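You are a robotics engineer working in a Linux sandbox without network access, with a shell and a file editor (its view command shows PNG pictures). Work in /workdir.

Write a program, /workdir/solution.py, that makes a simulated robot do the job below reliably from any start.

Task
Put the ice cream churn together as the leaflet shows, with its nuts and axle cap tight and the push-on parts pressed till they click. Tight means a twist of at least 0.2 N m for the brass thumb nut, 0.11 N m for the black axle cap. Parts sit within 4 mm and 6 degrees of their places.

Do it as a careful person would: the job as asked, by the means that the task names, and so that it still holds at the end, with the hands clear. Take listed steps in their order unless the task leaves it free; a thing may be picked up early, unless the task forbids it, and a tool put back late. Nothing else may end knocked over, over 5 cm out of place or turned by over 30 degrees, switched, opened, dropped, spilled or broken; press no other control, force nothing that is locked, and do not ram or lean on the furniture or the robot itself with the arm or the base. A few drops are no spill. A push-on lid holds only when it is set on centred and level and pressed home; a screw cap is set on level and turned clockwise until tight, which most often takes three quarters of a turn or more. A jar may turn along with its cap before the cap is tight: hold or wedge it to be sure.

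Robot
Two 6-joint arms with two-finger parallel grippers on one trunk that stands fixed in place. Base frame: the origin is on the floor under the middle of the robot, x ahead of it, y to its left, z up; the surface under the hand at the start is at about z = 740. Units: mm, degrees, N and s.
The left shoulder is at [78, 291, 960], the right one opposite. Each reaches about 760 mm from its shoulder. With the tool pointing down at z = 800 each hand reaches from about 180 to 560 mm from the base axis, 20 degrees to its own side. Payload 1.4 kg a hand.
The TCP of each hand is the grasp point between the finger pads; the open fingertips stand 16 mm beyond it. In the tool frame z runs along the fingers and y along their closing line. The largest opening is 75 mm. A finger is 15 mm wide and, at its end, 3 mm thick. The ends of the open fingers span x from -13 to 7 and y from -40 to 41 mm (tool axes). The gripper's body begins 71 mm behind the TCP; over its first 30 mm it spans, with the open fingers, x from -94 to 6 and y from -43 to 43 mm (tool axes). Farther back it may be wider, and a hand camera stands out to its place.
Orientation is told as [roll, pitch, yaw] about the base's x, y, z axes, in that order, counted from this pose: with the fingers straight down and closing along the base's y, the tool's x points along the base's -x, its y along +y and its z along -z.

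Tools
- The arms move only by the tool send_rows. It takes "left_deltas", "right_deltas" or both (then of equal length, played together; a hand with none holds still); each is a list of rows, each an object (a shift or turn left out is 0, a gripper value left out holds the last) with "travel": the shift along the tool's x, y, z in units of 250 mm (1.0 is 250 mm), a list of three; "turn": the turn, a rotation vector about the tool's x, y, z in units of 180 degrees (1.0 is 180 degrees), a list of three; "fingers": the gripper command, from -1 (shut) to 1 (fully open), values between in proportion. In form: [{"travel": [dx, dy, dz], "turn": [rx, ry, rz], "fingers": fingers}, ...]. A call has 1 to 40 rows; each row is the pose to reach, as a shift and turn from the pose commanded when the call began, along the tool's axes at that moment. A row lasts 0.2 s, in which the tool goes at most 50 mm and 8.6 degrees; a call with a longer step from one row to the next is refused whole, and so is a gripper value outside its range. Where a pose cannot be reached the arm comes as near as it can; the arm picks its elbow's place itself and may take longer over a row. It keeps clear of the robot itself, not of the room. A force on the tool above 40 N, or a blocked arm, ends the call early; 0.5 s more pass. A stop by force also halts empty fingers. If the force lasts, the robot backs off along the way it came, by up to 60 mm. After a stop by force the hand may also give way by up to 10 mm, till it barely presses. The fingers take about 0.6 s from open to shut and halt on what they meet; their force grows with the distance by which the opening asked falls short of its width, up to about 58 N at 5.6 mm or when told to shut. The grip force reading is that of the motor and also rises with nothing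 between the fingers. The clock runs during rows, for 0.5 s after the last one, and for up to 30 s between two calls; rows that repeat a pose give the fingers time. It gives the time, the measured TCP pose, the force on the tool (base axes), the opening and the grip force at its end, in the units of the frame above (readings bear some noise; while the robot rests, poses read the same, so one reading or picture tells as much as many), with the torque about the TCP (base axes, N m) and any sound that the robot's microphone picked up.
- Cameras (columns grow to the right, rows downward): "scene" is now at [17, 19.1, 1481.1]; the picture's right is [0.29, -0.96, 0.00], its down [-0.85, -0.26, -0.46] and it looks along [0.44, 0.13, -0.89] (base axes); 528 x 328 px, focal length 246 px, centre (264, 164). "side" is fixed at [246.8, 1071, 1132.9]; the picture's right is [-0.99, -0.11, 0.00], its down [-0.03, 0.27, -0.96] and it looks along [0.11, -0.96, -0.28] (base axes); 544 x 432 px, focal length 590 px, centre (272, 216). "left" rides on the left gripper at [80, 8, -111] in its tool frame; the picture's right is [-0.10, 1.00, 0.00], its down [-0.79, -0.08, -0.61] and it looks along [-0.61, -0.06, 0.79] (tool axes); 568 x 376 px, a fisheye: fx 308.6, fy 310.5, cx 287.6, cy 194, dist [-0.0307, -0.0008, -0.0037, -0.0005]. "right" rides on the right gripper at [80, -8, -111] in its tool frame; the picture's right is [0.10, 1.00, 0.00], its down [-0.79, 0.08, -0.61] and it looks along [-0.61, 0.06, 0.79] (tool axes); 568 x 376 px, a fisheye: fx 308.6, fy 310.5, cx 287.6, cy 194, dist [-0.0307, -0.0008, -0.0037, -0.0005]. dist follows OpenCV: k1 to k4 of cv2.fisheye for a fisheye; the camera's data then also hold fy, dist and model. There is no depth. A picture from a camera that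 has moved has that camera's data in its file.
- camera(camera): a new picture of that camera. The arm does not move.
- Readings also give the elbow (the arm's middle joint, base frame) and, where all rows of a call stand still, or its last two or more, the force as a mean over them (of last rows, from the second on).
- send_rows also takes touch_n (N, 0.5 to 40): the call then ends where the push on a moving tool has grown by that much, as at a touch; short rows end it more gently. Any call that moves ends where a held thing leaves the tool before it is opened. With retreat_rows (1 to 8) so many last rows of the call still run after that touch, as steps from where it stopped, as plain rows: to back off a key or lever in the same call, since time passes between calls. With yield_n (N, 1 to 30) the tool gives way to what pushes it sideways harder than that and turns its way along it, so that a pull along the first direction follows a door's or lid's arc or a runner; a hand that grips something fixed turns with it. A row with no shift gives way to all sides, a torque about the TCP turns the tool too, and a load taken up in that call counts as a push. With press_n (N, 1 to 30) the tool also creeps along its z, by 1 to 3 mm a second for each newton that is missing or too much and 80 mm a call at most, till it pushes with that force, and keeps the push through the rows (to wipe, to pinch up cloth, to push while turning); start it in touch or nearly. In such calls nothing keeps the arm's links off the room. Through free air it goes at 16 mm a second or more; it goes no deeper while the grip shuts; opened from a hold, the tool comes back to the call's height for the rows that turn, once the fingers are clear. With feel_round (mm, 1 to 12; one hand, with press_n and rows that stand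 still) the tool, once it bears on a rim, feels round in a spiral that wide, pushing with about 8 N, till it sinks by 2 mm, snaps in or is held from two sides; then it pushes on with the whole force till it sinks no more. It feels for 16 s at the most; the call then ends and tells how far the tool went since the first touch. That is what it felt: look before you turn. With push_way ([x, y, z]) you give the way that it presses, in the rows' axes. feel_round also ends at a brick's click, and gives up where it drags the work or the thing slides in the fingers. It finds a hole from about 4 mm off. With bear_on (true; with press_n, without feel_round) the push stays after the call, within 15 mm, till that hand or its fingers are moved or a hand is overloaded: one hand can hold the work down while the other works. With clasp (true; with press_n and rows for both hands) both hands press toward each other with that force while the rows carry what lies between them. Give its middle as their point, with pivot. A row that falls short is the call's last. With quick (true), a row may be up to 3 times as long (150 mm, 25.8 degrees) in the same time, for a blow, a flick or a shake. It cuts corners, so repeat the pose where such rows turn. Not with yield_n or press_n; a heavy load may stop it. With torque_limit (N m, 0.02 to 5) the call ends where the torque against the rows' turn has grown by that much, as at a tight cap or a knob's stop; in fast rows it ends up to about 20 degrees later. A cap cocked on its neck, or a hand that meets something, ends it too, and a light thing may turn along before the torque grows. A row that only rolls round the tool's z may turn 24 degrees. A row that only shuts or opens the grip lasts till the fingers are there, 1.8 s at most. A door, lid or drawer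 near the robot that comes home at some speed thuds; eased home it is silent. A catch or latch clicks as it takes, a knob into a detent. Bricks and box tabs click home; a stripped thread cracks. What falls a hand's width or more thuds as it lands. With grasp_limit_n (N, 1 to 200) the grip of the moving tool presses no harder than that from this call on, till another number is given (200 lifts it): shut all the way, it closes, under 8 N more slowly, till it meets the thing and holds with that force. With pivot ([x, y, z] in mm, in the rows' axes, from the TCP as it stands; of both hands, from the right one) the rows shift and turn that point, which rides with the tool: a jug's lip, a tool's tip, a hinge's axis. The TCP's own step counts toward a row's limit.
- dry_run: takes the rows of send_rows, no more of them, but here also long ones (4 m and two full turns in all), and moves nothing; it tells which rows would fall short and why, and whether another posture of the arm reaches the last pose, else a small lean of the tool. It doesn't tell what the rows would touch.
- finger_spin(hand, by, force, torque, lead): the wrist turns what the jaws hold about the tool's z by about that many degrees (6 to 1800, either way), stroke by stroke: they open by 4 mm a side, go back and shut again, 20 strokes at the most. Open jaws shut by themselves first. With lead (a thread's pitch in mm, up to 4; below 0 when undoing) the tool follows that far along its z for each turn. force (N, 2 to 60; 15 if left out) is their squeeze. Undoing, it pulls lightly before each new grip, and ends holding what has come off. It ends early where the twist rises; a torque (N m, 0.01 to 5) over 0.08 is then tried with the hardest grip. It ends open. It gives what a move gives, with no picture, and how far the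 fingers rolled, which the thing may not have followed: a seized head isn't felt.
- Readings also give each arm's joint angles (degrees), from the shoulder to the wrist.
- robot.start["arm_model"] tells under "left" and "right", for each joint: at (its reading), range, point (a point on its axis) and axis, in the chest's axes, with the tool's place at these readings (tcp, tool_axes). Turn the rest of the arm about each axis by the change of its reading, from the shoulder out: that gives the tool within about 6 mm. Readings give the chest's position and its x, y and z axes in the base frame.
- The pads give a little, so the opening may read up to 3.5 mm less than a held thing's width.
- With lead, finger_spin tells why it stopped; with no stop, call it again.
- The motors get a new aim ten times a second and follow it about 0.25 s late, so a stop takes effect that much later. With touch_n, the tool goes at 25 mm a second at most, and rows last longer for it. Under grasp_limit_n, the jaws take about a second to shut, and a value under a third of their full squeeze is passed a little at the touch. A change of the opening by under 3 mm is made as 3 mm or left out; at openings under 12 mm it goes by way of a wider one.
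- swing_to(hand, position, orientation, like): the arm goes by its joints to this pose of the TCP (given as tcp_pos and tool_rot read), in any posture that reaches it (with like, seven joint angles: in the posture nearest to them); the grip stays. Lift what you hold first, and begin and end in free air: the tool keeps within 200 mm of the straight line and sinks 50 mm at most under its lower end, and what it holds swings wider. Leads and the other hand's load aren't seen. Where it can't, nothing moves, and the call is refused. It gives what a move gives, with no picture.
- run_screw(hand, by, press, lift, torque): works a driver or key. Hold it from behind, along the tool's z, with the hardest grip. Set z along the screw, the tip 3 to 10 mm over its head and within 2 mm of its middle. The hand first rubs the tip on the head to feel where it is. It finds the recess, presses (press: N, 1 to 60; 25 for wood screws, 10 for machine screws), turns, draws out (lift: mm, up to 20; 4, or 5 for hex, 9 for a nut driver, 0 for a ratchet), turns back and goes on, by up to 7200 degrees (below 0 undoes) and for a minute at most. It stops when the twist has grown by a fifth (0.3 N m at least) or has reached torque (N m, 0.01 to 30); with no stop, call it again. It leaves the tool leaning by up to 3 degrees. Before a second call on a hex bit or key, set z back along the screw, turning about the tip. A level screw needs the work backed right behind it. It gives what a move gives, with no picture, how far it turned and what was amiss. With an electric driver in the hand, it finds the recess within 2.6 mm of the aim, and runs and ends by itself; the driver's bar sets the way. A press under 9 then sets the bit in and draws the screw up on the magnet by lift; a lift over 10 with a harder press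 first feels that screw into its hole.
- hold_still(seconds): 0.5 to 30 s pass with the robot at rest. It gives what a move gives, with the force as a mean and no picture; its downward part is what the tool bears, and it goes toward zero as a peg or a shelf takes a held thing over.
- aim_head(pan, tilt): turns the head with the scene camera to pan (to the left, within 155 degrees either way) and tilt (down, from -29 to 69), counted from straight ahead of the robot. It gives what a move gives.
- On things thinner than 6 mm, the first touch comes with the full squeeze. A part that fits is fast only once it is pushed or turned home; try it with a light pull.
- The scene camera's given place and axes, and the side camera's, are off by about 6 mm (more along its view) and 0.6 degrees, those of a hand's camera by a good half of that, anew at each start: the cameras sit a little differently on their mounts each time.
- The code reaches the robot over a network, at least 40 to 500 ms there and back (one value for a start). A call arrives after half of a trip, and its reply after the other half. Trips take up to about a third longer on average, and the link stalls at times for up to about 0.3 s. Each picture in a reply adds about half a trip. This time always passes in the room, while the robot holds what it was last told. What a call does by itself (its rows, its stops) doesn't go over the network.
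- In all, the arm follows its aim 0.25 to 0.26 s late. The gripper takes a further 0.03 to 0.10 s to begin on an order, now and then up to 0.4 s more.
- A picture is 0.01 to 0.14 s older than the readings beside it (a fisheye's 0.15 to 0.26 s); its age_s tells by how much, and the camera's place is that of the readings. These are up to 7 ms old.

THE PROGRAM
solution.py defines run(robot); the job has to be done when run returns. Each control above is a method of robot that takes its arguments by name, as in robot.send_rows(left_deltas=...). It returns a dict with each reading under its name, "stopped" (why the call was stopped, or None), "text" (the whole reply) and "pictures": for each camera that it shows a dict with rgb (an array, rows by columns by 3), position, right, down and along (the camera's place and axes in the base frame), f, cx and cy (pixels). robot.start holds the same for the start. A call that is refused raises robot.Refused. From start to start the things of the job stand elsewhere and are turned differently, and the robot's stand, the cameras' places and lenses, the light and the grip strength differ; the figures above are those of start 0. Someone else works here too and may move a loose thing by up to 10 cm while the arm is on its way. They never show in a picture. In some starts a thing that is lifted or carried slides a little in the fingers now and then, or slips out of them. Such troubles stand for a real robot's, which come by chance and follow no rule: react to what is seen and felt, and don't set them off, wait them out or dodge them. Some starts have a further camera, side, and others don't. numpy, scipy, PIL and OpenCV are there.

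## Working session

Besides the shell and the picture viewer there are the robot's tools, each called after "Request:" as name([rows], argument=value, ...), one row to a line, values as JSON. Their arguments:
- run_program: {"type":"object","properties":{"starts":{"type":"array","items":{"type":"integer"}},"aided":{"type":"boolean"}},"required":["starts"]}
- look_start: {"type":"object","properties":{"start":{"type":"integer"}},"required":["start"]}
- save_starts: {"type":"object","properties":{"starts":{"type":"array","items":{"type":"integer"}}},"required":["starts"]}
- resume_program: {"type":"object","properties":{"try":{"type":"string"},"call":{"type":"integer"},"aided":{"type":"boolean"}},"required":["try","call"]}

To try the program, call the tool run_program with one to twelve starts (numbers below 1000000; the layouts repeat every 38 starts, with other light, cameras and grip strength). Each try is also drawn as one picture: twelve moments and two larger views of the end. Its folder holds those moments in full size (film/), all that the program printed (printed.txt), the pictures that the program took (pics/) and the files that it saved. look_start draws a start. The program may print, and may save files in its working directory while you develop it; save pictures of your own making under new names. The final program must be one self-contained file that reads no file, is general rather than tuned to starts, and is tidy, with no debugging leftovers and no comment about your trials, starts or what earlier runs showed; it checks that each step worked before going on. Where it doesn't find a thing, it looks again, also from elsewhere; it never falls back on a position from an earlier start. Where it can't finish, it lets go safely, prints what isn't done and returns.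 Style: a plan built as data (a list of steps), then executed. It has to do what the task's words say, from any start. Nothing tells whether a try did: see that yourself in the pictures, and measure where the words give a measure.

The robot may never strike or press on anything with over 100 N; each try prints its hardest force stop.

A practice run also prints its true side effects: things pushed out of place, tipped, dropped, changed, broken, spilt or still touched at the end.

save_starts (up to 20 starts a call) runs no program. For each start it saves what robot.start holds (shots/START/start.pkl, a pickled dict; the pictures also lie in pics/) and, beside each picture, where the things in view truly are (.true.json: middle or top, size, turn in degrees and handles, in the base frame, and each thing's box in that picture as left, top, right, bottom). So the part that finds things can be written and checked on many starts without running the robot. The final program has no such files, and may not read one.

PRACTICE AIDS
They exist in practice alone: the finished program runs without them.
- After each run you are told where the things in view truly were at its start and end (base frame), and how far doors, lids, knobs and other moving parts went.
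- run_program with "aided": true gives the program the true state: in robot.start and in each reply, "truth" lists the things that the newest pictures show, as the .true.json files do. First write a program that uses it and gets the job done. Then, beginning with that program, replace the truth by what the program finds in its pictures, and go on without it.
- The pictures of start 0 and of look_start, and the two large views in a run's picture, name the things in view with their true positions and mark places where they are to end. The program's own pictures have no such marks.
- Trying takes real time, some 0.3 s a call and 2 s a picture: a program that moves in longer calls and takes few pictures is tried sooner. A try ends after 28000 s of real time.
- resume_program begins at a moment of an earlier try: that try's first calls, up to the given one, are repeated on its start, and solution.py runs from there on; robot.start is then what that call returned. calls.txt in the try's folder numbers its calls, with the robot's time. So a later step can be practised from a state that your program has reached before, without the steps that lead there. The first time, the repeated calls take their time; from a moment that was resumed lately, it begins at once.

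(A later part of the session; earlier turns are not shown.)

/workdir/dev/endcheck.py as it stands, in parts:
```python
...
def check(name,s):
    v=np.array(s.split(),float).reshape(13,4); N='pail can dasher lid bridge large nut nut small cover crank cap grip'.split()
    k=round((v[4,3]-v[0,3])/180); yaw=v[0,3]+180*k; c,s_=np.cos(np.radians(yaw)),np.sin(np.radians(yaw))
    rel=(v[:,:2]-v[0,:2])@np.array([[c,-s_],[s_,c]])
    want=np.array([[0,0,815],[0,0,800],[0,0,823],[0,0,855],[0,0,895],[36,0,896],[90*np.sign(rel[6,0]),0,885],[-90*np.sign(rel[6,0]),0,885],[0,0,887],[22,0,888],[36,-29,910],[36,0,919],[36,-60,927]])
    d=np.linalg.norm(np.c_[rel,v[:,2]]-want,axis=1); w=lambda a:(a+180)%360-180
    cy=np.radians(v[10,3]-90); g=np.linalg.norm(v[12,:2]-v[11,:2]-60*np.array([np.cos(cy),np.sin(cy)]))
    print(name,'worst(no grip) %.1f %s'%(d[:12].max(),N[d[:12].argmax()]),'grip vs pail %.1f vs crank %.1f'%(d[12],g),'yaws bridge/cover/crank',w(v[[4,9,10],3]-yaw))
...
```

```bash
cd /workdir && sed -n 1880,2358p solution.py
```

```text
def easiest(room, arm, ends, rise):
    """Which of the ends the held part is best taken to."""
    tools = ends @ inv(arm.held.pose)
    gaps = room.clearance(arm, tools, arm.opening + 8, ["table"], load=False)
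    ease = np.minimum(arm.margin(tools, rise), 3 * (gaps + 2))
    if ease.max() <= 0:
        raise Trouble(f"the {arm.held.kind} sits badly in the fingers")
    return (10 / np.maximum(ease, 0.01) + blindness(room, tools)).argmin()


def put_down(room, arm, ends):
    """Sets the held part on the table. One that has slipped in the fingers is lowered till it is felt to stand."""
    thing = arm.held
    end = ends[easiest(room, arm, ends, 22)]
    room.go(arm, arm.joints(at(z=22) @ end @ inv(thing.pose)), rest=3)
    if firm := thing.hold.met(arm.opening):
        follow(room, thing, arm.look())
    for tool in at(z=[0] if firm else np.arange(10, -SLIP - 1, -7)) @ end @ inv(thing.pose):
        arm.slide(tool, 0.1)
        if origin(arm.tool - tool)[2] > 8:
            break
    arm.bear(1.5)
    release(room, arm)


def set_aside(room, arm):
    """Stands the held part on a free spot, or else puts it back, lets it go just over a spot or lays it down."""
    def on_spots(rest, more):
        return (pose(free_spots(room, thing, more))[:, None] @ resting(thing.kind, rz(ROUND) @ rest)).reshape(-1, 4, 4)

    thing = arm.held
    upright = on_spots(UPRIGHT, 60)
    for ends in on_spots(UPRIGHT, 0), upright, thing.home[None], at(z=10) @ upright, on_spots(LYING, 60):
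        with contextlib.suppress(Trouble):
            if len(ends) and arm.held:
                put_down(room, arm, ends)
    if arm.held:
        raise Trouble(f"there is no place for the {thing.kind}")


def fetch(room, thing, step):
    """Takes a part in a grasp that can set it on its seat, by way of the table if need be.
    Where it has been moved, other parts may have been moved too."""
    seats = step.seats(room)
    for _ in range(6):
        grasp, middle = plan_move(room, thing, seats, step.rise, room.arms), thing.middle
        arm = grasp.arm or min(room.arms, key=lambda arm: norm(arm.base - middle[:2]))
        views = inspect(room, arm, thing, arm.joints(thing.pose @ grasp.tool) if grasp.arm else arm.q)
        loose = [other for other in room.things if other.kind in HOLDS and not other.mounted]
        if not views:
            if thing not in survey_again(room, loose):
                raise Trouble(f"the {thing.kind} is nowhere to be seen")
        elif norm(thing.middle - middle) > 25 and len(loose) > 1:
            survey_again(room, [other for other in loose if other is not thing])
        elif (grasp := plan_move(room, thing, seats, step.rise, [arm])).arm:
            pick(room, thing, grasp, views)
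            if grasp.ends is seats:
                return
            put_down(room, arm, grasp.ends)
    raise Trouble(f"no hand can take the {thing.kind} to its place")


def draw_near(room):
    """Drags the pail to where the hands can work on it, if it stands badly."""
    pail = room.mounted("pail")
    if norm(pail.middle - room.workplace) > 25 and (goal := better_pail_place(room)) is not None:
        if arm := plan_grasp(room, pail, pail.pose, goal[None], 20, room.arms).arm:
            drag(room, arm, pail, goal)
    room.workplace = pail.middle


def drag(room, arm, pail, goal):
    start, views = pail.middle, inspect_churn(room, arm)
    grasp = plan_grasp(room, pail, pail.pose, goal[None], 20, [arm])
    if norm(pail.middle - start) > 10 or not grasp.arm:
        raise Trouble("the pail has moved")
    take_hold(room, pail, grasp, views)
    tool = inv(pail.pose) @ arm.tool
    goal[2, 3] = pail.pose[2, 3]
    arm.lead(arm.joints(pail.pose @ twist(np.linspace(0, untwist(inv(pail.pose) @ goal), 12)[1:]) @ tool), 0.12)
    for _ in range(4):
        if norm(origin(arm.tool @ inv(tool)) - origin(goal)) > 10:
            arm.glide(arm.aim + 0.6 * (arm.joints(goal @ tool) - arm.q), 0.1)
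    room.shift_churn(level(arm.tool @ inv(tool), TABLE) @ inv(level(pail.pose, TABLE)))
    release(room, arm)
    inspect_churn(room, arm)


# ---------------------------------------------------------------- putting parts together

def align(room, arm, step):
    """Measures how the hand, and the part in it, stand to the churn, in a new view that it returns."""
    kinds = {"pail", "bridge", "cover", *(gate.on for gate in step.gates if not gate.swings)}
    view, firm = arm.look(), [thing for thing in room.churn if thing.kind in kinds]
    if arm.held:
        follow(room, arm.held, view)
    if lock_on(view, firm, room.things) < 0.2:
        raise Trouble("the churn is not where it was")
    if step.gates[-1].swings:
        lever = room.mounted(step.gates[-1].on)
        respin([view], [lever], room.things, 24)
        lever.expect(lever.pose, (*FIXED[:5], 4))
        adjust([view], firm + [lever], (3, 2, 1.5), room.things)
    arm.steer_by(view)
    return view


class Fitting:
    """Guides a held part onto the churn."""

    HOVER = 6.0

    def __init__(self, room, arm, step):
        self.room, self.arm, self.step, self.part = room, arm, step, arm.held
        self.yaw = rz(step.yaws[easiest(room, arm, step.seats(room), step.rise)])

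    def place(self, gate):
        """Where a gate is; all count as turned like the last one."""
        return pose(origin(gate.place(self.room)), self.step.gates[-1].place(self.room)[:3, :3])

    def tool(self, place, height=0.0):
        return place @ at(z=height) @ self.yaw @ inv(self.part.pose)

    def offset(self, place):
        """The part's x, y, z and yaw, counted from a place."""
        return untwist(inv(place) @ self.arm.tool @ self.part.pose @ inv(self.yaw))[[0, 1, 2, 5]]

    def approach(self, seat):
        self.room.go(self.arm, self.arm.joints(self.tool(seat, self.step.rise)), rest=3)
        align(self.room, self.arm, self.step)

    def lower(self, place, height):
        for _ in range(8):
            above = self.offset(place)[2]
            self.arm.slide(self.tool(place, max(height, above - 25)), 0.12)
            if above < height + 25:
                return
        raise Trouble(f"the {self.part.kind} is stuck")

    def poke(self, place, hover=HOVER):
        """Lowers the part lightly at a place, by the shoulder alone, and measures where it gets to. Where it
        stays high, a firmer push makes sure that it isn't just the shoulder's friction that holds it."""
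        arm = self.arm
        shoulder = np.degrees(1 / (norm(origin(place)[:2] - arm.base) - 20))
        if (sunk := hover - self.offset(place)[2]) > hover / 2:
            arm.relax()
            arm.lead(arm.q - sunk * shoulder * Arm.SHOULDER, 0.1)
        arm.settle(self.tool(place), origin(self.part.pose), 0.4, hover * shoulder, tries=5)
        for force, high in (1, -np.inf), (3.5, -3 if self.step.torque else 0.5):
            if (height := self.offset(place)[2]) > high:
                arm.lead(arm.q + (height + hover / 2) * shoulder * Arm.SHOULDER, 0.04,
                         effort=arm.effort(origin(place), -force * UP) * Arm.SHOULDER)
        arm.bear(2.5)
        align(self.room, arm, self.step)

    def entries(self, gate):
        """Pokes about, and yields each place at which the part sinks into the gate. Each poke tells something
        of how far the measurements are out, which is most along the camera's ray."""
        place, rng = self.place(gate), self.room.rng
        ray, closing = rotate(inv(place) @ self.arm.tool, np.array([self.part.ray, Y]))
        errors = rng.standard_t(4, (3000, 3)) * [0.7, 0.7, 0.3] + rng.standard_t(4, (3000, 1)) * ray * [1, 1, 0]
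        pokes, top, drop = [], -np.inf if self.step.torque else 0, min(0.55 * gate.travel, 4)

        def fits(off):
            miss = np.hypot(norm(off[..., :2]), gate.lever * np.radians(off[..., 2]))
            return 0.01 + 0.4 * (1 + np.tanh((gate.play - miss) / 0.7))

        for _ in range(14):
            belief = np.prod([np.ones(len(errors))] + [fit if z < top - drop else 1 - fit for z, fit in pokes], 0)
            aims = -errors[rng.choice(len(errors), 80, p=belief / belief.sum())]
            aim = aims[(fits(aims[:, None] + errors) @ belief).argmax()] * [1, 1, bool(gate.lever)]
            if top == -np.inf:
                aim = 6 * closing * [1, 1, 0]  # A touch beside the hole gives the height of the peg's top.
            self.poke(place @ at(*aim[:2]) @ rz(aim[2]))
            place = self.place(gate)
            x, y, z, yaw = self.offset(place)
            if z < top - drop and np.hypot(x, y) < 7 or self.part.mounted:
                yield place @ at(x, y) @ rz(yaw)
                if z < -5:
                    break
                top = z
            if top > -np.inf or np.hypot(x, y) > 3:
                pokes.append((z, np.maximum(fits(aim + errors), fits([x, y, yaw] + errors))))
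                top = max(top, z)
        raise Trouble(f"the {self.part.kind} does not go on")

    def press(self, *forces):
        for force in forces:
            if not self.part.mounted:
                self.arm.bear(force)

    def rock(self, force):
        """Rocks the part about its foot under a push, in case it is cocked."""
        arm = self.arm
        tool, foot = arm.tool, pose(origin(arm.tool @ self.part.pose))
        for lean in ry(5), rx(5), ry(-5), rx(-5), UPRIGHT:
            if not self.part.mounted:
                arm.lead(arm.joints(foot @ lean @ inv(foot) @ tool), 0.1, 2, arm.effort(origin(foot), -force * UP))

    def push_home(self, seat):
        """Presses the part down, ever harder if it has to click. Tells whether it is home."""
        if self.offset(seat)[2] > 6:
            self.lower(seat, 3)
        if self.step.click:
            self.press(*range(4, 23, 3))
            self.rock(20)
            self.press(25, 29, 33, 2)
            return self.part.mounted
        if self.step.loose:
            self.poke(at(*self.room.mounted("pail").middle[:2], seat[2, 3]) @ pose(rotation=seat[:3, :3]), 3)
        self.press(*range(4, 5 if self.step.loose else 14, 3), 2)
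        align(self.room, self.arm, self.step)
        return self.offset(seat)[2] < 3.5

    def run(self):
        *first, last = self.step.gates
        self.part.step, self.part.hints = self.step, [self.place(last) @ at(z=-last.travel) @ self.yaw]
        self.approach(self.place(last) @ at(z=-self.step.depth))
        for gate in first:
            self.lower(self.place(gate), self.HOVER + 3)
            next(self.entries(gate))
        self.arm.pushed = self.part if self.step.click else None
        self.lower(self.place(last), self.HOVER + 3)
        for place in self.entries(last):
            if self.step.torque or self.push_home(place @ at(z=-self.step.depth)):
                break
        self.part.mounted = True
        release(self.room, self.arm)


class Screwing:
    """Screws a nut or cap down, stroke by stroke: briskly and with a light grip while it runs free,
    then in small steps and with a firm grip."""

    def __init__(self, room, part, step):
        self.room, self.part, self.step, self.hold = room, part, step, HOLDS[part.kind][0]
        self.seat, self.twists = step.seats(room)[0], [0.05] * 5
        self.arm, self.tools = plan_stroke(room, part, self.seat)

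    @property
    def left(self):
        """The degrees that are left to turn, going by the thread."""
        return (self.step.depth - self.step.gates[-1].travel) / self.step.pitch * 360 - self.part.turned

    def load(self, last):
        """The last twists that were felt, beyond the friction of the wrist."""
        return np.array(self.twists[-last:]) - min(np.median(self.twists), 0.08)

    def turn(self, way, press, speed):
        arm = self.arm
        arm.glide(way[1:] + arm.lag(np.sign(np.diff(way, axis=0))) + arm.effort(origin(self.seat), -press * UP), speed)
        self.twists.append(arm.reply[arm.name + "_moment"][2])
        self.part.turned += 3 * (len(way) - 1)

    def grip(self, force):
        self.arm.shut(force)
        if not self.hold.met(self.arm.opening):
            self.part.mounted = self.part.turned > 0
            raise Trouble(f"the fingers missed the {self.part.kind}")

    def stroke(self):
        """Grips and turns once. Tells whether the part is tight."""
        way = self.arm.joints(self.part.pose @ self.tools)
        done = int(np.clip((self.left - 45) / 3, 0, len(way) - 1)) if self.load(1)[0] < 0.1 else 0
        if done:
            self.grip(20)
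            self.turn(way[:done + 1], 3, 2 if self.part.turned else 1)
        if done < len(way) - 1:
            self.grip(self.hold.force)
        while done < len(way) - 1:
            loaded = self.load(4).max() > 0.08
            ahead = done + (1 if loaded else 3)
            self.turn(way[done:ahead + 1], 7 if loaded else 3, 1)
            if done and self.load(2).min() > self.step.torque + 0.08:
                return True
            done = ahead
        return False

    def check_start(self, view):
        """Makes sure that the part sits on its peg and doesn't lie on top, where the fingers would knock it off."""
        part = self.part
        match = edge_score([view], part.kind, at(*grid(range(-2, 3), range(-2, 3))) @ part.pose).max()
        if match < 0.08 or part.kind == "cap" and (match < 0.12 or pallor(part, view) > 0.4):
            part.mounted = False
            part.hints += list(self.step.gates[-1].place(self.room) @ rz(ROUND[::3]) @ at(5))
            raise Trouble(f"the {part.kind} is not on its peg")

    def run(self):
        room, arm, part = self.room, self.arm, self.part
        room.make_way(arm)
        arm.open(self.hold.width + 14)
        room.go(arm, arm.joints(self.seat @ at(z=30) @ self.tools[0]), rest=3)
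        for count in range(round((max(self.left, 0) + 1100) / (3 * len(self.tools)))):
            part.pose = self.seat @ at(z=max(self.left, 0) / 360 * self.step.pitch)
            if count % 5 == 0:
                view = align(room, arm, self.step)
                if not part.turned and part.misses < 3:
                    self.check_start(view)
                arm.slide(part.pose @ self.tools[0], 0.2)
                arm.settle(part.pose @ self.tools[0], PAD, 1, tries=2)
            if self.stroke():
                return release(room, arm)
            arm.relax()
            arm.open(self.hold.width + 14)
            arm.lead(arm.joints(part.pose @ self.tools[::6][::-1]), 2, rest=2)
        raise Trouble(f"the {part.kind} does not get tight")


def check_seat(room, part, step):
    """Looks the churn over and makes sure that the part sits where it should, unless it was felt to."""
    seat = origin(step.seats(room)[0])
    for start in origin(part.pose), seat:
        part.pose = level(pose(start, part.pose[:3, :3]), seat[2])
        inspect_churn(room, room.busy_arm)
        off = norm(origin(part.pose) - origin(step.seats(room)[0]))
        if step.click or step.torque or off < 3.8 and part.match > GOOD_MATCH:
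            return
    part.mounted = False
    raise Trouble(f"the {part.kind} is not on its seat")


def swing_crank(arm, foot, hub):
    """Leads the crank by its grip, whose foot is at this point of the tool frame, till it points along the hub's x.
    The wrist gives before the gears do, so the aim runs ahead, but never so far as to tip the pail."""
    start, turned = arm.tool, 0
    out = apply(inv(hub) @ start, foot)
    for _ in range(60):
        swung = heading(apply(inv(hub) @ arm.tool, foot))
        turned -= np.clip(0.7 * swung, -4, 4)
        if abs(swung) < 0.8 or abs(heading(out) + turned - swung) > 16:
            break
        arm.lead(arm.joints(pose(rotate(hub, rotate(rz(turned), out) - out)) @ start), 0.1)


def straighten_crank(room, grip):
    """Turns the crank back the way the leaflet shows it, since it swings while the cap and the grip go on."""
    def hub():
        return room.mounted("crank").step.seats(room)[0]

    def swung():
        return heading(origin(inv(hub()) @ grip.pose))

    if abs(swung()) < 2:
        return
    end = hub() @ rz(-swung()) @ inv(hub()) @ grip.pose @ rz(swung())
    grasp = plan_grasp(room, grip, grip.pose, end[None], 20, room.arms)
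    if arm := grasp.arm:
        room.make_way(arm)
        take_hold(room, grip, grasp, [])
        foot = origin(inv(arm.tool) @ grip.pose) * [1, 0, 1]
        swing_crank(arm, foot, hub())
        grip.pose = pose(apply(arm.tool, foot))
        room.mounted("crank").pose = hub() @ rz(swung())
        release(room, arm)
        inspect_churn(room, arm)
    if abs(swung()) > 2:
        raise Trouble("the crank stands askew")


# ---------------------------------------------------------------- the plan

@dataclass(frozen=True)
class Gate:
    """The top of a peg or a hole, at `x` and `z` on a mounted part. A part that comes within `play`
    of its middle slides on by `travel`. Where its yaw counts too, that acts on this `lever`."""
    on: str
    x: float
    z: float
    play: float
    travel: float
    lever: float = 0

    @property
    def swings(self):
        return self.on in SPINNING and self.x != 0

    def place(self, room):
        return level(room.mounted(self.on).pose @ at(self.x, 0, self.z))


@dataclass(frozen=True)
class Step:
    """A part comes from `rise` above its seat, passes the gates and sits `depth` below the last one.
    There it may stand `loose` and need centring, have to `click`, or have to be screwed down a thread
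    of this `pitch` to a `torque` (N m)."""
    part: str
    gates: list
    depth: float
    rise: float
    yaws: tuple = ROUND
    loose: bool = False
    click: bool = False
    pitch: float = 0
    torque: float = 0

    def seats(self, room):
        return self.gates[-1].place(room) @ at(z=-self.depth) @ rz(self.yaws)


PLAN = [
    Step("can", [Gate("pail", 0, 18, 2, 8)], depth=8, rise=112, loose=True),
    Step("dasher", [Gate("can", 0, 100, 1.5, 96)], depth=96, rise=108, loose=True),
    Step("lid", [Gate("dasher", 0, 138.6, 1, 42), Gate("can", 0, 100, 1.5, 6)], depth=6, rise=60),
    Step("bridge", [Gate("pail", 0, 150, 1, 20, lever=90)], depth=20, rise=34, yaws=ACROSS),
    Step("nut", [Gate("pail", 90, 150, 0.9, 4.5)], depth=12, rise=25, pitch=1.25, torque=0.2),
    Step("nut", [Gate("pail", -90, 150, 0.9, 4.5)], depth=12, rise=25, pitch=1.25, torque=0.2),
    Step("small gear", [Gate("dasher", 0, 138.6, 0.9, 7)], depth=10.6, rise=23, click=True),
    Step("large gear", [Gate("bridge", 36, 49.6, 0.9, 37)], depth=37.6, rise=50),
    Step("cover", [Gate("bridge", 22, 12, 1.2, 3, lever=40)], depth=4, rise=52, yaws=(0,), click=True),
    Step("crank", [Gate("bridge", 36, 40, 0.9, 9)], depth=12, rise=33, yaws=(-90, -100, -80), click=True),
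    Step("cap", [Gate("bridge", 36, 49.6, 0.9, 4.6)], depth=8.6, rise=21, pitch=1, torque=0.11),
    Step("grip", [Gate("crank", 60, 24, 0.9, 11)], depth=14, rise=26, click=True),
]
ATTEMPTS = 6


def free_hands(room):
    """After a trouble: lifts each hand that was at work, and sets aside what it still holds."""
    for arm in room.arms:
        if part := arm.held:
            arm.relax(rest=10)
        if part and not part.mounted and arm.opening > 1:
            if not part.hold.met(arm.opening):
                part.pose = pose(rotate(inv(arm.tool), -SLIP * UP)) @ part.expected
            lift(room, arm)
            set_aside(room, arm)
        elif norm(arm.q - Arm.PARKED) > 5:
            release(room, arm)
            if part and not part.mounted:
                part.pose = at(*part.middle[:2]) @ resting(part.kind, UPRIGHT)


def recover(room):
    free_hands(room)
    inspect_churn(room, room.busy_arm)


def carry_out(room, step, part):
    if not part.mounted:
        if part.misses < ATTEMPTS / 2:
            draw_near(room)
        fetch(room, part, step)
        Fitting(room, part.holder, step).run()
    if step.torque:
        Screwing(room, part, step).run()
    check_seat(room, part, step)
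    if step.gates[-1].swings:
        straighten_crank(room, part)


def persist(room, step):
    """Carries a step out, recovering from troubles and trying again."""
    part = next(thing for thing in room.things if thing.kind == step.part and not thing.mounted)
    while part.misses < ATTEMPTS:
        try:
            if part.misses:
                recover(room)
            return carry_out(room, step, part)
        except MISHAPS as trouble:
            print(f"{step.part}: {trouble}")
            part.misses += 1
    raise Trouble(f"the {step.part} could not be fitted")


def run(robot):
    room, left = Room(robot), list(PLAN)
    try:
        survey(room)
        while left:
            persist(room, left[0])
            left.pop(0)
        print("The churn is put together.")
    except MISHAPS as trouble:
        print(f"Stopped: {trouble}. Not done: {', '.join(step.part for step in left)}.")
        with contextlib.suppress(*MISHAPS):
            free_hands(room)
    with contextlib.suppress(*MISHAPS):
        room.make_way()
```

Request:
run_program(starts=[284,285,286,287,288,289,290,291,292,293,294,295])

```text
start 284: the program ran to its end; ended at 2137 s after 1092 calls; force stops 0; side effects: none; picture: runs/058_start284/film.png
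truly, at the start (base frame, mm): wooden churn pail middle [583.0, 34.0, 815.0], turned 173.0 degrees; cream can middle [598.0, 409.0, 798.0], turned -106.0 degrees; white dasher middle [673.0, 251.0, 809.0], turned 171.0 degrees; can lid middle [532.0, 292.0, 759.0], turned 138.0 degrees; green gear bridge middle [437.0, 414.0, 778.0], turned -104.0 degrees; large yellow gear middle [529.0, -234.0, 762.0], turned -89.0 degrees; brass thumb nut middle [337.0, -236.0, 755.0], turned -98.0 degrees; brass thumb nut middle [424.0, -164.0, 755.0], turned -27.0 degrees; small orange gear middle [356.0, -154.0, 753.0], turned 117.0 degrees; clear gear cover middle [447.0, -259.0, 757.0], turned -96.0 degrees; green crank middle [538.0, -166.0, 760.0], turned -106.0 degrees; black axle cap middle [363.0, -306.0, 756.0], turned 46.0 degrees; red crank grip middle [602.0, -274.0, 761.0], turned -152.0 degrees; blue gear board middle [473.0, -230.0, 745.0], turned -96.0 degrees; grey can board middle [495.0, 376.0, 747.0], turned -106.0 degrees
truly, at the end (base frame, mm): wooden churn pail middle [396.0, 4.0, 815.0], turned 170.0 degrees; cream can middle [396.0, 3.0, 800.0], turned 173.0 degrees; white dasher middle [396.0, 3.0, 823.0], turned 171.0 degrees; can lid middle [395.0, 4.0, 855.0], turned 105.0 degrees; green gear bridge middle [395.0, 5.0, 895.0], turned 170.0 degrees; large yellow gear middle [360.0, 11.0, 896.0], turned -29.0 degrees; brass thumb nut middle [485.0, -12.0, 885.0], turned 160.0 degrees; brass thumb nut middle [307.0, 19.0, 885.0], turned -175.0 degrees; small orange gear middle [396.0, 3.0, 887.0], turned 83.0 degrees; clear gear cover middle [374.0, 8.0, 888.0], turned 170.0 degrees; green crank middle [365.0, 39.0, 910.0], turned 170.0 degrees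; black axle cap middle [360.0, 11.0, 919.0], turned -99.0 degrees; red crank grip middle [370.0, 71.0, 927.0], turned -172.0 degrees; grey can board middle [495.0, 376.0, 747.0], turned -106.0 degrees; blue gear board middle [473.0, -230.0, 745.0], turned -96.0 degrees
The churn is put together.

start 285: the program ran to its end; ended at 2246 s after 1074 calls; force stops 0; side effects: none; picture: runs/058_start285/film.png
truly, at the start (base frame, mm): wooden churn pail middle [460.0, 51.0, 815.0], turned 53.0 degrees; cream can middle [595.0, 397.0, 798.0], turned -87.0 degrees; white dasher middle [601.0, 258.0, 817.0], turned -87.0 degrees; can lid middle [471.0, 353.0, 759.0], turned 1.0 degrees; green gear bridge middle [343.0, 345.0, 772.0], turned -92.0 degrees; large yellow gear middle [377.0, -229.0, 762.0], turned -81.0 degrees; brass thumb nut middle [304.0, -235.0, 755.0], turned 133.0 degrees; brass thumb nut middle [315.0, -313.0, 755.0], turned 180.0 degrees; small orange gear middle [307.0, -383.0, 753.0], turned -33.0 degrees; clear gear cover middle [402.0, -328.0, 757.0], turned -94.0 degrees; green crank middle [484.0, -255.0, 760.0], turned -4.0 degrees; black axle cap middle [470.0, -336.0, 756.0], turned 92.0 degrees; red crank grip middle [551.0, -121.0, 751.0], turned -43.0 degrees; blue gear board middle [426.0, -298.0, 745.0], turned -94.0 degrees; grey can board middle [508.0, 333.0, 747.0], turned -87.0 degrees
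truly, at the end (base frame, mm): wooden churn pail middle [382.0, 22.0, 815.0], turned 53.0 degrees; cream can middle [381.0, 23.0, 800.0], turned -84.0 degrees; white dasher middle [381.0, 23.0, 823.0], turned -116.0 degrees; can lid middle [381.0, 23.0, 855.0], turned -56.0 degrees; green gear bridge middle [382.0, 23.0, 895.0], turned 52.0 degrees; large yellow gear middle [404.0, 52.0, 896.0], turned -112.0 degrees; brass thumb nut middle [437.0, 94.0, 885.0], turned -135.0 degrees; brass thumb nut middle [327.0, -49.0, 885.0], turned -49.0 degrees; small orange gear middle [381.0, 23.0, 887.0], turned 177.0 degrees; clear gear cover middle [395.0, 41.0, 888.0], turned 52.0 degrees; green crank middle [427.0, 34.0, 910.0], turned 53.0 degrees; black axle cap middle [404.0, 52.0, 919.0], turned 111.0 degrees; red crank grip middle [453.0, 15.0, 927.0], turned -102.0 degrees; blue gear board middle [426.0, -298.0, 745.0], turned -94.0 degrees; grey can board middle [508.0, 333.0, 747.0], turned -87.0 degrees
can: the can has moved
The churn is put together.

start 286: the program ran to its end; ended at 1920 s after 1033 calls; force stops 0; side effects: none; picture: runs/058_start286/film.png
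truly, at the start (base frame, mm): wooden churn pail middle [452.0, 120.0, 815.0], turned -134.0 degrees; cream can middle [580.0, 516.0, 798.0], turned -87.0 degrees; white dasher middle [587.0, 396.0, 817.0], turned -87.0 degrees; can lid middle [486.0, 451.0, 759.0], turned -87.0 degrees; green gear bridge middle [356.0, 375.0, 776.0], turned -73.0 degrees; large yellow gear middle [386.0, -163.0, 762.0], turned -65.0 degrees; brass thumb nut middle [332.0, -179.0, 755.0], turned -76.0 degrees; brass thumb nut middle [314.0, -241.0, 755.0], turned -1.0 degrees; small orange gear middle [372.0, -263.0, 753.0], turned -75.0 degrees; clear gear cover middle [432.0, -258.0, 757.0], turned -76.0 degrees; green crank middle [488.0, -164.0, 760.0], turned 14.0 degrees; black axle cap middle [498.0, -267.0, 756.0], turned 173.0 degrees; red crank grip middle [545.0, -121.0, 760.0], turned 59.0 degrees; blue gear board middle [446.0, -223.0, 745.0], turned -76.0 degrees; grey can board middle [494.0, 451.0, 747.0], turned -87.0 degrees
truly, at the end (base frame, mm): wooden churn pail middle [367.0, 41.0, 815.0], turned -133.0 degrees; cream can middle [366.0, 41.0, 800.0], turned -117.0 degrees; white dasher middle [366.0, 40.0, 823.0], turned -132.0 degrees; can lid middle [366.0, 41.0, 855.0], turned -152.0 degrees; green gear bridge middle [366.0, 40.0, 895.0], turned -133.0 degrees; large yellow gear middle [341.0, 14.0, 896.0], turned -66.0 degrees; brass thumb nut middle [305.0, -25.0, 885.0], turned 32.0 degrees; brass thumb nut middle [429.0, 106.0, 885.0], turned 168.0 degrees; small orange gear middle [366.0, 40.0, 887.0], turned -149.0 degrees; clear gear cover middle [351.0, 24.0, 888.0], turned -133.0 degrees; green crank middle [320.0, 34.0, 910.0], turned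 -132.0 degrees; black axle cap middle [341.0, 14.0, 919.0], turned -160.0 degrees; red crank grip middle [296.0, 55.0, 927.0], turned 176.0 degrees; grey can board middle [495.0, 451.0, 747.0], turned -87.0 degrees; blue gear board middle [446.0, -223.0, 745.0], turned -76.0 degrees
The churn is put together.

start 287: the program ran to its end; ended at 2075 s after 1135 calls; force stops 0; side effects: none; picture: runs/058_start287/film.png
truly, at the start (base frame, mm): wooden churn pail middle [496.0, 134.0, 815.0], turned -137.0 degrees; cream can middle [657.0, 380.0, 790.0], turned 19.0 degrees; white dasher middle [518.0, 390.0, 817.0], turned -84.0 degrees; can lid middle [414.0, 439.0, 759.0], turned -84.0 degrees; green gear bridge middle [355.0, 323.0, 776.0], turned 172.0 degrees; large yellow gear middle [406.0, -89.0, 762.0], turned -89.0 degrees; brass thumb nut middle [305.0, -105.0, 755.0], turned -110.0 degrees; brass thumb nut middle [444.0, -263.0, 755.0], turned 145.0 degrees; small orange gear middle [335.0, -224.0, 753.0], turned -89.0 degrees; clear gear cover middle [412.0, -188.0, 757.0], turned -89.0 degrees; green crank middle [487.0, -108.0, 760.0], turned 1.0 degrees; black axle cap middle [489.0, -215.0, 756.0], turned -89.0 degrees; red crank grip middle [652.0, -103.0, 751.0], turned -80.0 degrees; grey can board middle [422.0, 440.0, 747.0], turned -84.0 degrees; blue gear board middle [433.0, -156.0, 745.0], turned -89.0 degrees
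truly, at the end (base frame, mm): wooden churn pail middle [340.0, 76.0, 815.0], turned -141.0 degrees; cream can middle [339.0, 77.0, 800.0], turned -84.0 degrees; white dasher middle [338.0, 76.0, 823.0], turned -129.0 degrees; can lid middle [338.0, 76.0, 855.0], turned -173.0 degrees; green gear bridge middle [339.0, 76.0, 895.0], turned 39.0 degrees; large yellow gear middle [367.0, 98.0, 896.0], turned -64.0 degrees; brass thumb nut middle [270.0, 19.0, 885.0], turned -108.0 degrees; brass thumb nut middle [410.0, 132.0, 885.0], turned 121.0 degrees; small orange gear middle [338.0, 76.0, 887.0], turned 157.0 degrees; clear gear cover middle [356.0, 89.0, 888.0], turned 39.0 degrees; green crank middle [385.0, 76.0, 910.0], turned 39.0 degrees; black axle cap middle [367.0, 98.0, 919.0], turned -71.0 degrees; red crank grip middle [405.0, 51.0, 927.0], turned -88.0 degrees; grey can board middle [422.0, 440.0, 747.0], turned -84.0 degrees
small gear: the fingers did not get to the small gear
small gear: the fingers did not get to the small gear
The churn is put together.

start 288: the program ran to its end; ended at 2170 s after 1055 calls; force stops 0; side effects: none; picture: runs/058_start288/film.png
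truly, at the start (base frame, mm): wooden churn pail middle [488.0, 20.0, 815.0], turned 19.0 degrees; cream can middle [692.0, 381.0, 790.0], turned -27.0 degrees; white dasher middle [510.0, 207.0, 817.0], turned -90.0 degrees; can lid middle [412.0, 267.0, 759.0], turned -90.0 degrees; green gear bridge middle [320.0, 266.0, 780.0], turned -90.0 degrees; large yellow gear middle [343.0, -316.0, 762.0], turned -96.0 degrees; brass thumb nut middle [345.0, -232.0, 755.0], turned -84.0 degrees; brass thumb nut middle [310.0, -175.0, 750.0], turned 117.0 degrees; small orange gear middle [503.0, -373.0, 753.0], turned 30.0 degrees; clear gear cover middle [433.0, -325.0, 757.0], turned -84.0 degrees; green crank middle [502.0, -240.0, 760.0], turned 6.0 degrees; black axle cap middle [508.0, -313.0, 756.0], turned 164.0 degrees; red crank grip middle [668.0, -163.0, 751.0], turned 1.0 degrees; blue gear board middle [452.0, -292.0, 745.0], turned -84.0 degrees; grey can board middle [420.0, 267.0, 747.0], turned -90.0 degrees
truly, at the end (base frame, mm): wooden churn pail middle [390.0, 6.0, 815.0], turned 19.0 degrees; cream can middle [390.0, 7.0, 800.0], turned -114.0 degrees; white dasher middle [390.0, 6.0, 823.0], turned -86.0 degrees; can lid middle [390.0, 7.0, 855.0], turned -102.0 degrees; green gear bridge middle [389.0, 5.0, 895.0], turned 19.0 degrees; large yellow gear middle [423.0, 17.0, 896.0], turned -147.0 degrees; brass thumb nut middle [475.0, 35.0, 885.0], turned -137.0 degrees; brass thumb nut middle [305.0, -23.0, 885.0], turned -22.0 degrees; small orange gear middle [390.0, 6.0, 887.0], turned 98.0 degrees; clear gear cover middle [410.0, 13.0, 888.0], turned 19.0 degrees; green crank middle [434.0, -10.0, 910.0], turned 20.0 degrees; black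 axle cap middle [423.0, 17.0, 919.0], turned -157.0 degrees; red crank grip middle [445.0, -40.0, 927.0], turned 90.0 degrees; grey can board middle [420.0, 267.0, 747.0], turned -90.0 degrees; blue gear board middle [452.0, -292.0, 745.0], turned -84.0 degrees
grip: the right arm was stopped: stopped in row 7 (right hand): the held thing left the tool; the commanded pose is now the measured one
The churn is put together.

start 289: the program ran to its end; ended at 4400 s after 2166 calls; force stops 0; side effects: none; picture: runs/058_start289/film.png
truly, at the start (base frame, mm): wooden churn pail middle [575.0, 65.0, 815.0], turned 38.0 degrees; cream can middle [561.0, 449.0, 798.0], turned -93.0 degrees; white dasher middle [567.0, 342.0, 817.0], turned 118.0 degrees; can lid middle [460.0, 393.0, 759.0], turned -93.0 degrees; green gear bridge middle [369.0, 488.0, 778.0], turned 92.0 degrees; large yellow gear middle [479.0, -167.0, 762.0], turned -95.0 degrees; brass thumb nut middle [382.0, -153.0, 755.0], turned -110.0 degrees; brass thumb nut middle [418.0, -99.0, 750.0], turned 124.0 degrees; small orange gear middle [380.0, -272.0, 753.0], turned -68.0 degrees; clear gear cover middle [473.0, -266.0, 757.0], turned -95.0 degrees; green crank middle [557.0, -196.0, 760.0], turned -5.0 degrees; black axle cap middle [398.0, -317.0, 756.0], turned -179.0 degrees; red crank grip middle [608.0, -285.0, 760.0], turned -137.0 degrees; grey can board middle [468.0, 393.0, 747.0], turned -93.0 degrees; blue gear board middle [498.0, -237.0, 745.0], turned -95.0 degrees
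truly, at the end (base frame, mm): wooden churn pail middle [382.0, 56.0, 815.0], turned 39.0 degrees; cream can middle [381.0, 56.0, 800.0], turned -107.0 degrees; white dasher middle [381.0, 55.0, 823.0], turned 82.0 degrees; can lid middle [381.0, 56.0, 855.0], turned -161.0 degrees; green gear bridge middle [381.0, 56.0, 895.0], turned -141.0 degrees; large yellow gear middle [353.0, 33.0, 896.0], turned -53.0 degrees; brass thumb nut middle [452.0, 113.0, 885.0], turned 131.0 degrees; brass thumb nut middle [313.0, -1.0, 885.0], turned -60.0 degrees; small orange gear middle [381.0, 55.0, 887.0], turned -47.0 degrees; clear gear cover middle [364.0, 42.0, 888.0], turned -142.0 degrees; green crank middle [335.0, 56.0, 910.0], turned -142.0 degrees; black axle cap middle [353.0, 33.0, 919.0], turned -148.0 degrees; red crank grip middle [316.0, 81.0, 927.0], turned -10.0 degrees; grey can board middle [468.0, 393.0, 747.0], turned -93.0 degrees
nut: the nut does not go on
large gear: the fingers did not get to the large gear
crank: the fingers did not get to the crank
crank: the crank sits badly in the fingers
grip: the crank stands askew
The churn is put together.

start 290: the program ran to its end; ended at 1944 s after 1032 calls; force stops 0; side effects: none; picture: runs/058_start290/film.png
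truly, at the start (base frame, mm): wooden churn pail middle [426.0, 99.0, 815.0], turned 124.0 degrees; cream can middle [643.0, 410.0, 790.0], turned -104.0 degrees; white dasher middle [540.0, 381.0, 817.0], turned -93.0 degrees; can lid middle [445.0, 446.0, 759.0], turned -93.0 degrees; green gear bridge middle [353.0, 452.0, 780.0], turned -93.0 degrees; large yellow gear middle [324.0, -102.0, 762.0], turned 62.0 degrees; brass thumb nut middle [269.0, -127.0, 755.0], turned 4.0 degrees; brass thumb nut middle [277.0, -168.0, 755.0], turned 12.0 degrees; small orange gear middle [328.0, -276.0, 753.0], turned -123.0 degrees; clear gear cover middle [393.0, -220.0, 757.0], turned -86.0 degrees; green crank middle [453.0, -111.0, 760.0], turned -174.0 degrees; black axle cap middle [479.0, -276.0, 756.0], turned -34.0 degrees; red crank grip middle [530.0, -227.0, 760.0], turned 170.0 degrees; blue gear board middle [412.0, -188.0, 745.0], turned -86.0 degrees; grey can board middle [453.0, 446.0, 747.0], turned -93.0 degrees
truly, at the end (base frame, mm): wooden churn pail middle [314.0, 57.0, 815.0], turned 121.0 degrees; cream can middle [314.0, 57.0, 800.0], turned 138.0 degrees; white dasher middle [314.0, 57.0, 823.0], turned -148.0 degrees; can lid middle [314.0, 57.0, 855.0], turned -178.0 degrees; green gear bridge middle [314.0, 58.0, 895.0], turned 121.0 degrees; large yellow gear middle [295.0, 89.0, 896.0], turned 62.0 degrees; brass thumb nut middle [361.0, -20.0, 885.0], turned -140.0 degrees; brass thumb nut middle [267.0, 134.0, 885.0], turned -145.0 degrees; small orange gear middle [314.0, 57.0, 887.0], turned -176.0 degrees; clear gear cover middle [303.0, 77.0, 888.0], turned 121.0 degrees; green crank middle [321.0, 103.0, 910.0], turned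 119.0 degrees; black axle cap middle [295.0, 89.0, 919.0], turned 90.0 degrees; red crank grip middle [349.0, 119.0, 927.0], turned 76.0 degrees; grey can board middle [453.0, 446.0, 747.0], turned -93.0 degrees; blue gear board middle [412.0, -188.0, 745.0], turned -86.0 degrees
grip: the crank stands askew
The churn is put together.

start 291: the program ran to its end; ended at 2194 s after 1083 calls; force stops 0; side effects: none; picture: runs/058_start291/film.png
truly, at the start (base frame, mm): wooden churn pail middle [477.0, 179.0, 815.0], turned -53.0 degrees; cream can middle [566.0, 516.0, 798.0], turned -106.0 degrees; white dasher middle [534.0, 400.0, 817.0], turned -106.0 degrees; can lid middle [456.0, 484.0, 759.0], turned -106.0 degrees; green gear bridge middle [354.0, 481.0, 780.0], turned -103.0 degrees; large yellow gear middle [435.0, -42.0, 762.0], turned -113.0 degrees; brass thumb nut middle [502.0, -173.0, 755.0], turned -175.0 degrees; brass thumb nut middle [338.0, -143.0, 755.0], turned -107.0 degrees; small orange gear middle [385.0, -237.0, 753.0], turned 25.0 degrees; clear gear cover middle [438.0, -160.0, 757.0], turned -85.0 degrees; green crank middle [508.0, -76.0, 760.0], turned 5.0 degrees; black axle cap middle [506.0, -226.0, 756.0], turned -137.0 degrees; red crank grip middle [571.0, -38.0, 760.0], turned 110.0 degrees; blue gear board middle [457.0, -127.0, 745.0], turned -85.0 degrees; grey can board middle [464.0, 482.0, 747.0], turned -106.0 degrees
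truly, at the end (base frame, mm): wooden churn pail middle [334.0, 72.0, 815.0], turned -100.0 degrees; cream can middle [335.0, 72.0, 800.0], turned 166.0 degrees; white dasher middle [333.0, 72.0, 823.0], turned -175.0 degrees; can lid middle [334.0, 72.0, 855.0], turned -72.0 degrees; green gear bridge middle [333.0, 72.0, 895.0], turned 80.0 degrees; large yellow gear middle [340.0, 107.0, 896.0], turned -136.0 degrees; brass thumb nut middle [350.0, 161.0, 885.0], turned -101.0 degrees; brass thumb nut middle [318.0, -16.0, 885.0], turned -143.0 degrees; small orange gear middle [333.0, 72.0, 887.0], turned -93.0 degrees; clear gear cover middle [337.0, 93.0, 888.0], turned 80.0 degrees; green crank middle [368.0, 103.0, 910.0], turned 81.0 degrees; black axle cap middle [340.0, 107.0, 919.0], turned 123.0 degrees; red crank grip middle [400.0, 98.0, 927.0], turned -149.0 degrees; grey can board middle [464.0, 482.0, 747.0], turned -106.0 degrees
The churn is put together.

start 292: the simulator could not run this start; take another

start 293: the program ran to its end; ended at 2096 s after 1137 calls; force stops 0; side effects: none; picture: runs/058_start293/film.png
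truly, at the start (base frame, mm): wooden churn pail middle [561.0, -55.0, 815.0], turned -168.0 degrees; cream can middle [567.0, 337.0, 798.0], turned -92.0 degrees; white dasher middle [756.0, 241.0, 809.0], turned 66.0 degrees; can lid middle [466.0, 281.0, 759.0], turned -92.0 degrees; green gear bridge middle [374.0, 284.0, 780.0], turned -92.0 degrees; large yellow gear middle [419.0, -203.0, 762.0], turned -155.0 degrees; brass thumb nut middle [330.0, -249.0, 747.0], turned 158.0 degrees; brass thumb nut middle [584.0, -454.0, 750.0], turned 99.0 degrees; small orange gear middle [369.0, -393.0, 753.0], turned -40.0 degrees; clear gear cover middle [463.0, -336.0, 757.0], turned -98.0 degrees; green crank middle [551.0, -271.0, 760.0], turned -8.0 degrees; black axle cap middle [454.0, -407.0, 756.0], turned 177.0 degrees; red crank grip middle [610.0, -298.0, 760.0], turned -172.0 degrees; grey can board middle [474.0, 281.0, 747.0], turned -92.0 degrees; blue gear board middle [490.0, -309.0, 745.0], turned -98.0 degrees
truly, at the end (base frame, mm): wooden churn pail middle [414.0, -44.0, 815.0], turned 174.0 degrees; cream can middle [414.0, -45.0, 800.0], turned -157.0 degrees; white dasher middle [413.0, -45.0, 823.0], turned 80.0 degrees; can lid middle [413.0, -45.0, 855.0], turned -114.0 degrees; green gear bridge middle [415.0, -44.0, 895.0], turned 174.0 degrees; large yellow gear middle [379.0, -40.0, 896.0], turned 48.0 degrees; brass thumb nut middle [504.0, -53.0, 885.0], turned 95.0 degrees; brass thumb nut middle [325.0, -34.0, 885.0], turned 154.0 degrees; small orange gear middle [413.0, -45.0, 887.0], turned -21.0 degrees; clear gear cover middle [393.0, -42.0, 888.0], turned 175.0 degrees; green crank middle [382.0, -12.0, 910.0], turned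 174.0 degrees; black axle cap middle [379.0, -40.0, 919.0], turned -1.0 degrees; red crank grip middle [385.0, 20.0, 927.0], turned 136.0 degrees; grey can board middle [474.0, 281.0, 747.0], turned -92.0 degrees; blue gear board middle [490.0, -308.0, 745.0], turned -98.0 degrees
can: the right arm was stopped: stopped in row 6 (right hand): the held thing left the tool; the commanded pose is now the measured one
The churn is put together.

start 294: the program ran to its end; ended at 1867 s after 1026 calls; force stops 0; side effects: none; picture: runs/058_start294/film.png
truly, at the start (base frame, mm): wooden churn pail middle [459.0, 252.0, 815.0], turned -121.0 degrees; cream can middle [650.0, 469.0, 790.0], turned -144.0 degrees; white dasher middle [486.0, 478.0, 817.0], turned -88.0 degrees; can lid middle [386.0, 534.0, 759.0], turned -88.0 degrees; green gear bridge middle [447.0, 652.0, 776.0], turned 11.0 degrees; large yellow gear middle [338.0, -12.0, 762.0], turned -84.0 degrees; brass thumb nut middle [237.0, 43.0, 747.0], turned -98.0 degrees; brass thumb nut middle [244.0, -77.0, 755.0], turned -176.0 degrees; small orange gear middle [260.0, -133.0, 753.0], turned -149.0 degrees; clear gear cover middle [352.0, -110.0, 757.0], turned -84.0 degrees; green crank middle [430.0, -13.0, 760.0], turned -73.0 degrees; black axle cap middle [416.0, -78.0, 756.0], turned -120.0 degrees; red crank grip middle [588.0, 14.0, 751.0], turned 148.0 degrees; blue gear board middle [370.0, -77.0, 745.0], turned -84.0 degrees; grey can board middle [394.0, 535.0, 747.0], turned -88.0 degrees
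truly, at the end (base frame, mm): wooden churn pail middle [371.0, 154.0, 815.0], turned -124.0 degrees; cream can middle [370.0, 153.0, 800.0], turned -126.0 degrees; white dasher middle [370.0, 154.0, 823.0], turned -48.0 degrees; can lid middle [370.0, 153.0, 855.0], turned 38.0 degrees; green gear bridge middle [372.0, 153.0, 895.0], turned 56.0 degrees; large yellow gear middle [392.0, 183.0, 896.0], turned -48.0 degrees; brass thumb nut middle [321.0, 79.0, 885.0], turned -169.0 degrees; brass thumb nut middle [422.0, 228.0, 885.0], turned -49.0 degrees; small orange gear middle [370.0, 154.0, 887.0], turned -116.0 degrees; clear gear cover middle [384.0, 171.0, 888.0], turned 56.0 degrees; green crank middle [416.0, 166.0, 910.0], turned 55.0 degrees; black axle cap middle [392.0, 183.0, 919.0], turned 108.0 degrees; red crank grip middle [442.0, 148.0, 927.0], turned 78.0 degrees; grey can board middle [394.0, 535.0, 747.0], turned -88.0 degrees
nut: there is no place to look from
nut: the nut has moved
The churn is put together.

start 295: the program ran to its end; ended at 1894 s after 947 calls; force stops 0; side effects: none; picture: runs/058_start295/film.png
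truly, at the start (base frame, mm): wooden churn pail middle [401.0, 6.0, 815.0], turned 128.0 degrees; cream can middle [488.0, 393.0, 798.0], turned -74.0 degrees; white dasher middle [522.0, 278.0, 817.0], turned -74.0 degrees; can lid middle [411.0, 308.0, 759.0], turned -74.0 degrees; green gear bridge middle [258.0, 271.0, 773.0], turned 115.0 degrees; large yellow gear middle [356.0, -224.0, 762.0], turned -92.0 degrees; brass thumb nut middle [255.0, -281.0, 755.0], turned -50.0 degrees; brass thumb nut middle [513.0, -399.0, 755.0], turned 68.0 degrees; small orange gear middle [276.0, -354.0, 753.0], turned -92.0 degrees; clear gear cover middle [356.0, -323.0, 757.0], turned -92.0 degrees; green crank middle [435.0, -248.0, 760.0], turned -2.0 degrees; black axle cap middle [444.0, -398.0, 756.0], turned -7.0 degrees; red crank grip middle [588.0, -237.0, 751.0], turned -90.0 degrees; blue gear board middle [379.0, -293.0, 745.0], turned -92.0 degrees; grey can board middle [419.0, 310.0, 747.0], turned -74.0 degrees
truly, at the end (base frame, mm): wooden churn pail middle [402.0, 6.0, 815.0], turned 128.0 degrees; cream can middle [401.0, 6.0, 800.0], turned -129.0 degrees; white dasher middle [400.0, 7.0, 823.0], turned -111.0 degrees; can lid middle [399.0, 6.0, 855.0], turned -173.0 degrees; green gear bridge middle [402.0, 7.0, 895.0], turned 128.0 degrees; large yellow gear middle [379.0, 36.0, 896.0], turned 124.0 degrees; brass thumb nut middle [346.0, 76.0, 885.0], turned 47.0 degrees; brass thumb nut middle [458.0, -64.0, 885.0], turned 12.0 degrees; small orange gear middle [400.0, 7.0, 887.0], turned -126.0 degrees; clear gear cover middle [388.0, 25.0, 888.0], turned 128.0 degrees; green crank middle [402.0, 54.0, 910.0], turned 128.0 degrees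; black axle cap middle [379.0, 36.0, 919.0], turned -109.0 degrees; red crank grip middle [427.0, 74.0, 927.0], turned -105.0 degrees; blue gear board middle [379.0, -293.0, 745.0], turned -92.0 degrees; grey can board middle [419.0, 310.0, 747.0], turned -74.0 degrees
The churn is put together.
```

```bash
cd /workdir && cat > dev/end058.py <<'E'
import sys; sys.path.insert(0,'dev')
from endcheck import check
D={284:'396 4 815 170 396 3 800 0 396 3 823 0 395 4 855 0 395 5 895 170 360 11 896 0 485 -12 885 0 307 19 885 0 396 3 887 0 374 8 888 170 365 39 910 170 360 11 919 0 370 71 927 0',
285:'382 22 815 53 381 23 800 0 381 23 823 0 381 23 855 0 382 23 895 52 404 52 896 0 437 94 885 0 327 -49 885 0 381 23 887 0 395 41 888 52 427 34 910 53 404 52 919 0 453 15 927 0',
286:'367 41 815 -133 366 41 800 0 366 40 823 0 366 41 855 0 366 40 895 -133 341 14 896 0 305 -25 885 0 429 106 885 0 366 40 887 0 351 24 888 -133 320 34 910 -132 341 14 919 0 296 55 927 0',
287:'340 76 815 -141 339 77 800 0 338 76 823 0 338 76 855 0 339 76 895 39 367 98 896 0 270 19 885 0 410 132 885 0 338 76 887 0 356 89 888 39 385 76 910 39 367 98 919 0 405 51 927 0',
288:'390 6 815 19 390 7 800 0 390 6 823 0 390 7 855 0 389 5 895 19 423 17 896 0 475 35 885 0 305 -23 885 0 390 6 887 0 410 13 888 19 434 -10 910 20 423 17 919 0 445 -40 927 0',
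289:'382 56 815 39 381 56 800 0 381 55 823 0 381 56 855 0 381 56 895 -141 353 33 896 0 452 113 885 0 313 -1 885 0 381 55 887 0 364 42 888 -142 335 56 910 -142 353 33 919 0 316 81 927 0',
290:'314 57 815 121 314 57 800 0 314 57 823 0 314 57 855 0 314 58 895 121 295 89 896 0 361 -20 885 0 267 134 885 0 314 57 887 0 303 77 888 121 321 103 910 119 295 89 919 0 349 119 927 0',
291:'334 72 815 -100 335 72 800 0 333 72 823 0 334 72 855 0 333 72 895 80 340 107 896 0 350 161 885 0 318 -16 885 0 333 72 887 0 337 93 888 80 368 103 910 81 340 107 919 0 400 98 927 0',
293:'414 -44 815 174 414 -45 800 0 413 -45 823 0 413 -45 855 0 415 -44 895 174 379 -40 896 0 504 -53 885 0 325 -34 885 0 413 -45 887 0 393 -42 888 175 382 -12 910 174 379 -40 919 0 385 20 927 0',
294:'371 154 815 -124 370 153 800 0 370 154 823 0 370 153 855 0 372 153 895 56 392 183 896 0 321 79 885 0 422 228 885 0 370 154 887 0 384 171 888 56 416 166 910 55 392 183 919 0 442 148 927 0',
295:'402 6 815 128 401 6 800 0 400 7 823 0 399 6 855 0 402 7 895 128 379 36 896 0 346 76 885 0 458 -64 885 0 400 7 887 0 388 25 888 128 402 54 910 128 379 36 919 0 427 74 927 0'}
for k,s in D.items(): check(k,s)
E
python3 dev/end058.py; ls runs | grep 058; ls runs/058_start292 2>/dev/null; cat runs/058_start292/printed.txt 2>/dev/null; tail -3 runs/058_start292/calls.txt 2>/dev/null; head -c 600 runs/058_start288/calls.txt; grep -il "thud\|crack" runs/05[78]_start*/calls.txt
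```

```text
284 worst(no grip) 1.4 bridge grip vs pail 1.9 vs crank 1.0 yaws bridge/cover/crank [0. 0. 0.]
285 worst(no grip) 1.5 cover grip vs pail 1.5 vs crank 1.4 yaws bridge/cover/crank [-1. -1.  0.]
286 worst(no grip) 1.6 large grip vs pail 2.6 vs crank 0.9 yaws bridge/cover/crank [0. 0. 1.]
287 worst(no grip) 2.0 dasher grip vs pail 1.3 vs crank 0.4 yaws bridge/cover/crank [0. 0. 0.]
288 worst(no grip) 1.4 bridge grip vs pail 1.7 vs crank 1.6 yaws bridge/cover/crank [0. 0. 1.]
289 worst(no grip) 1.4 dasher grip vs pail 1.1 vs crank 0.7 yaws bridge/cover/crank [ 0. -1. -1.]
290 worst(no grip) 1.2 large grip vs pail 2.1 vs crank 1.8 yaws bridge/cover/crank [ 0.  0. -2.]
291 worst(no grip) 1.1 cover grip vs pail 1.2 vs crank 0.8 yaws bridge/cover/crank [0. 0. 1.]
293 worst(no grip) 1.4 dasher grip vs pail 0.8 vs crank 0.4 yaws bridge/cover/crank [0. 1. 0.]
294 worst(no grip) 1.8 crank grip vs pail 2.6 vs crank 1.0 yaws bridge/cover/crank [ 0.  0. -1.]
295 worst(no grip) 3.0 lid grip vs pail 2.7 vs crank 1.3 yaws bridge/cover/crank [0. 0. 0.]
058_start284
058_start285
058_start286
058_start287
058_start288
058_start289
058_start290
058_start291
058_start292
058_start293
058_start294
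058_start295
pics
printed.txt
solution.py
grip: the grip does not go on
grip: the grip does not go on
grip: the grip does not go on
grip: the grip does not go on
grip: the grip does not go on
1 2.9 s send_rows
2 5.2 s send_rows
3 9.2 s send_rows
4 9.4 s camera
5 12.3 s send_rows
6 12.5 s camera
7 15.2 s send_rows
8 15.4 s camera
9 17.9 s send_rows
10 18.2 s camera
11 20.5 s send_rows
12 20.8 s camera
13 25.7 s send_rows
14 28.6 s send_rows
15 28.9 s camera
16 31.1 s send_rows
17 31.4 s camera
18 33.9 s send_rows
19 34.1 s camera
20 37.0 s send_rows
21 37.4 s camera
22 40.0 s send_rows
23 40.3 s camera
24 42.8 s send_rows
25 43.0 s camera
26 46.5 s send_rows
27 46.8 s camera
28 49.0 s send_rows
29 49.2 s camera
30 51.7 s send_rows
31 55.5 s send_rows
32 55.8 s camera
33 58.6 s send_
```

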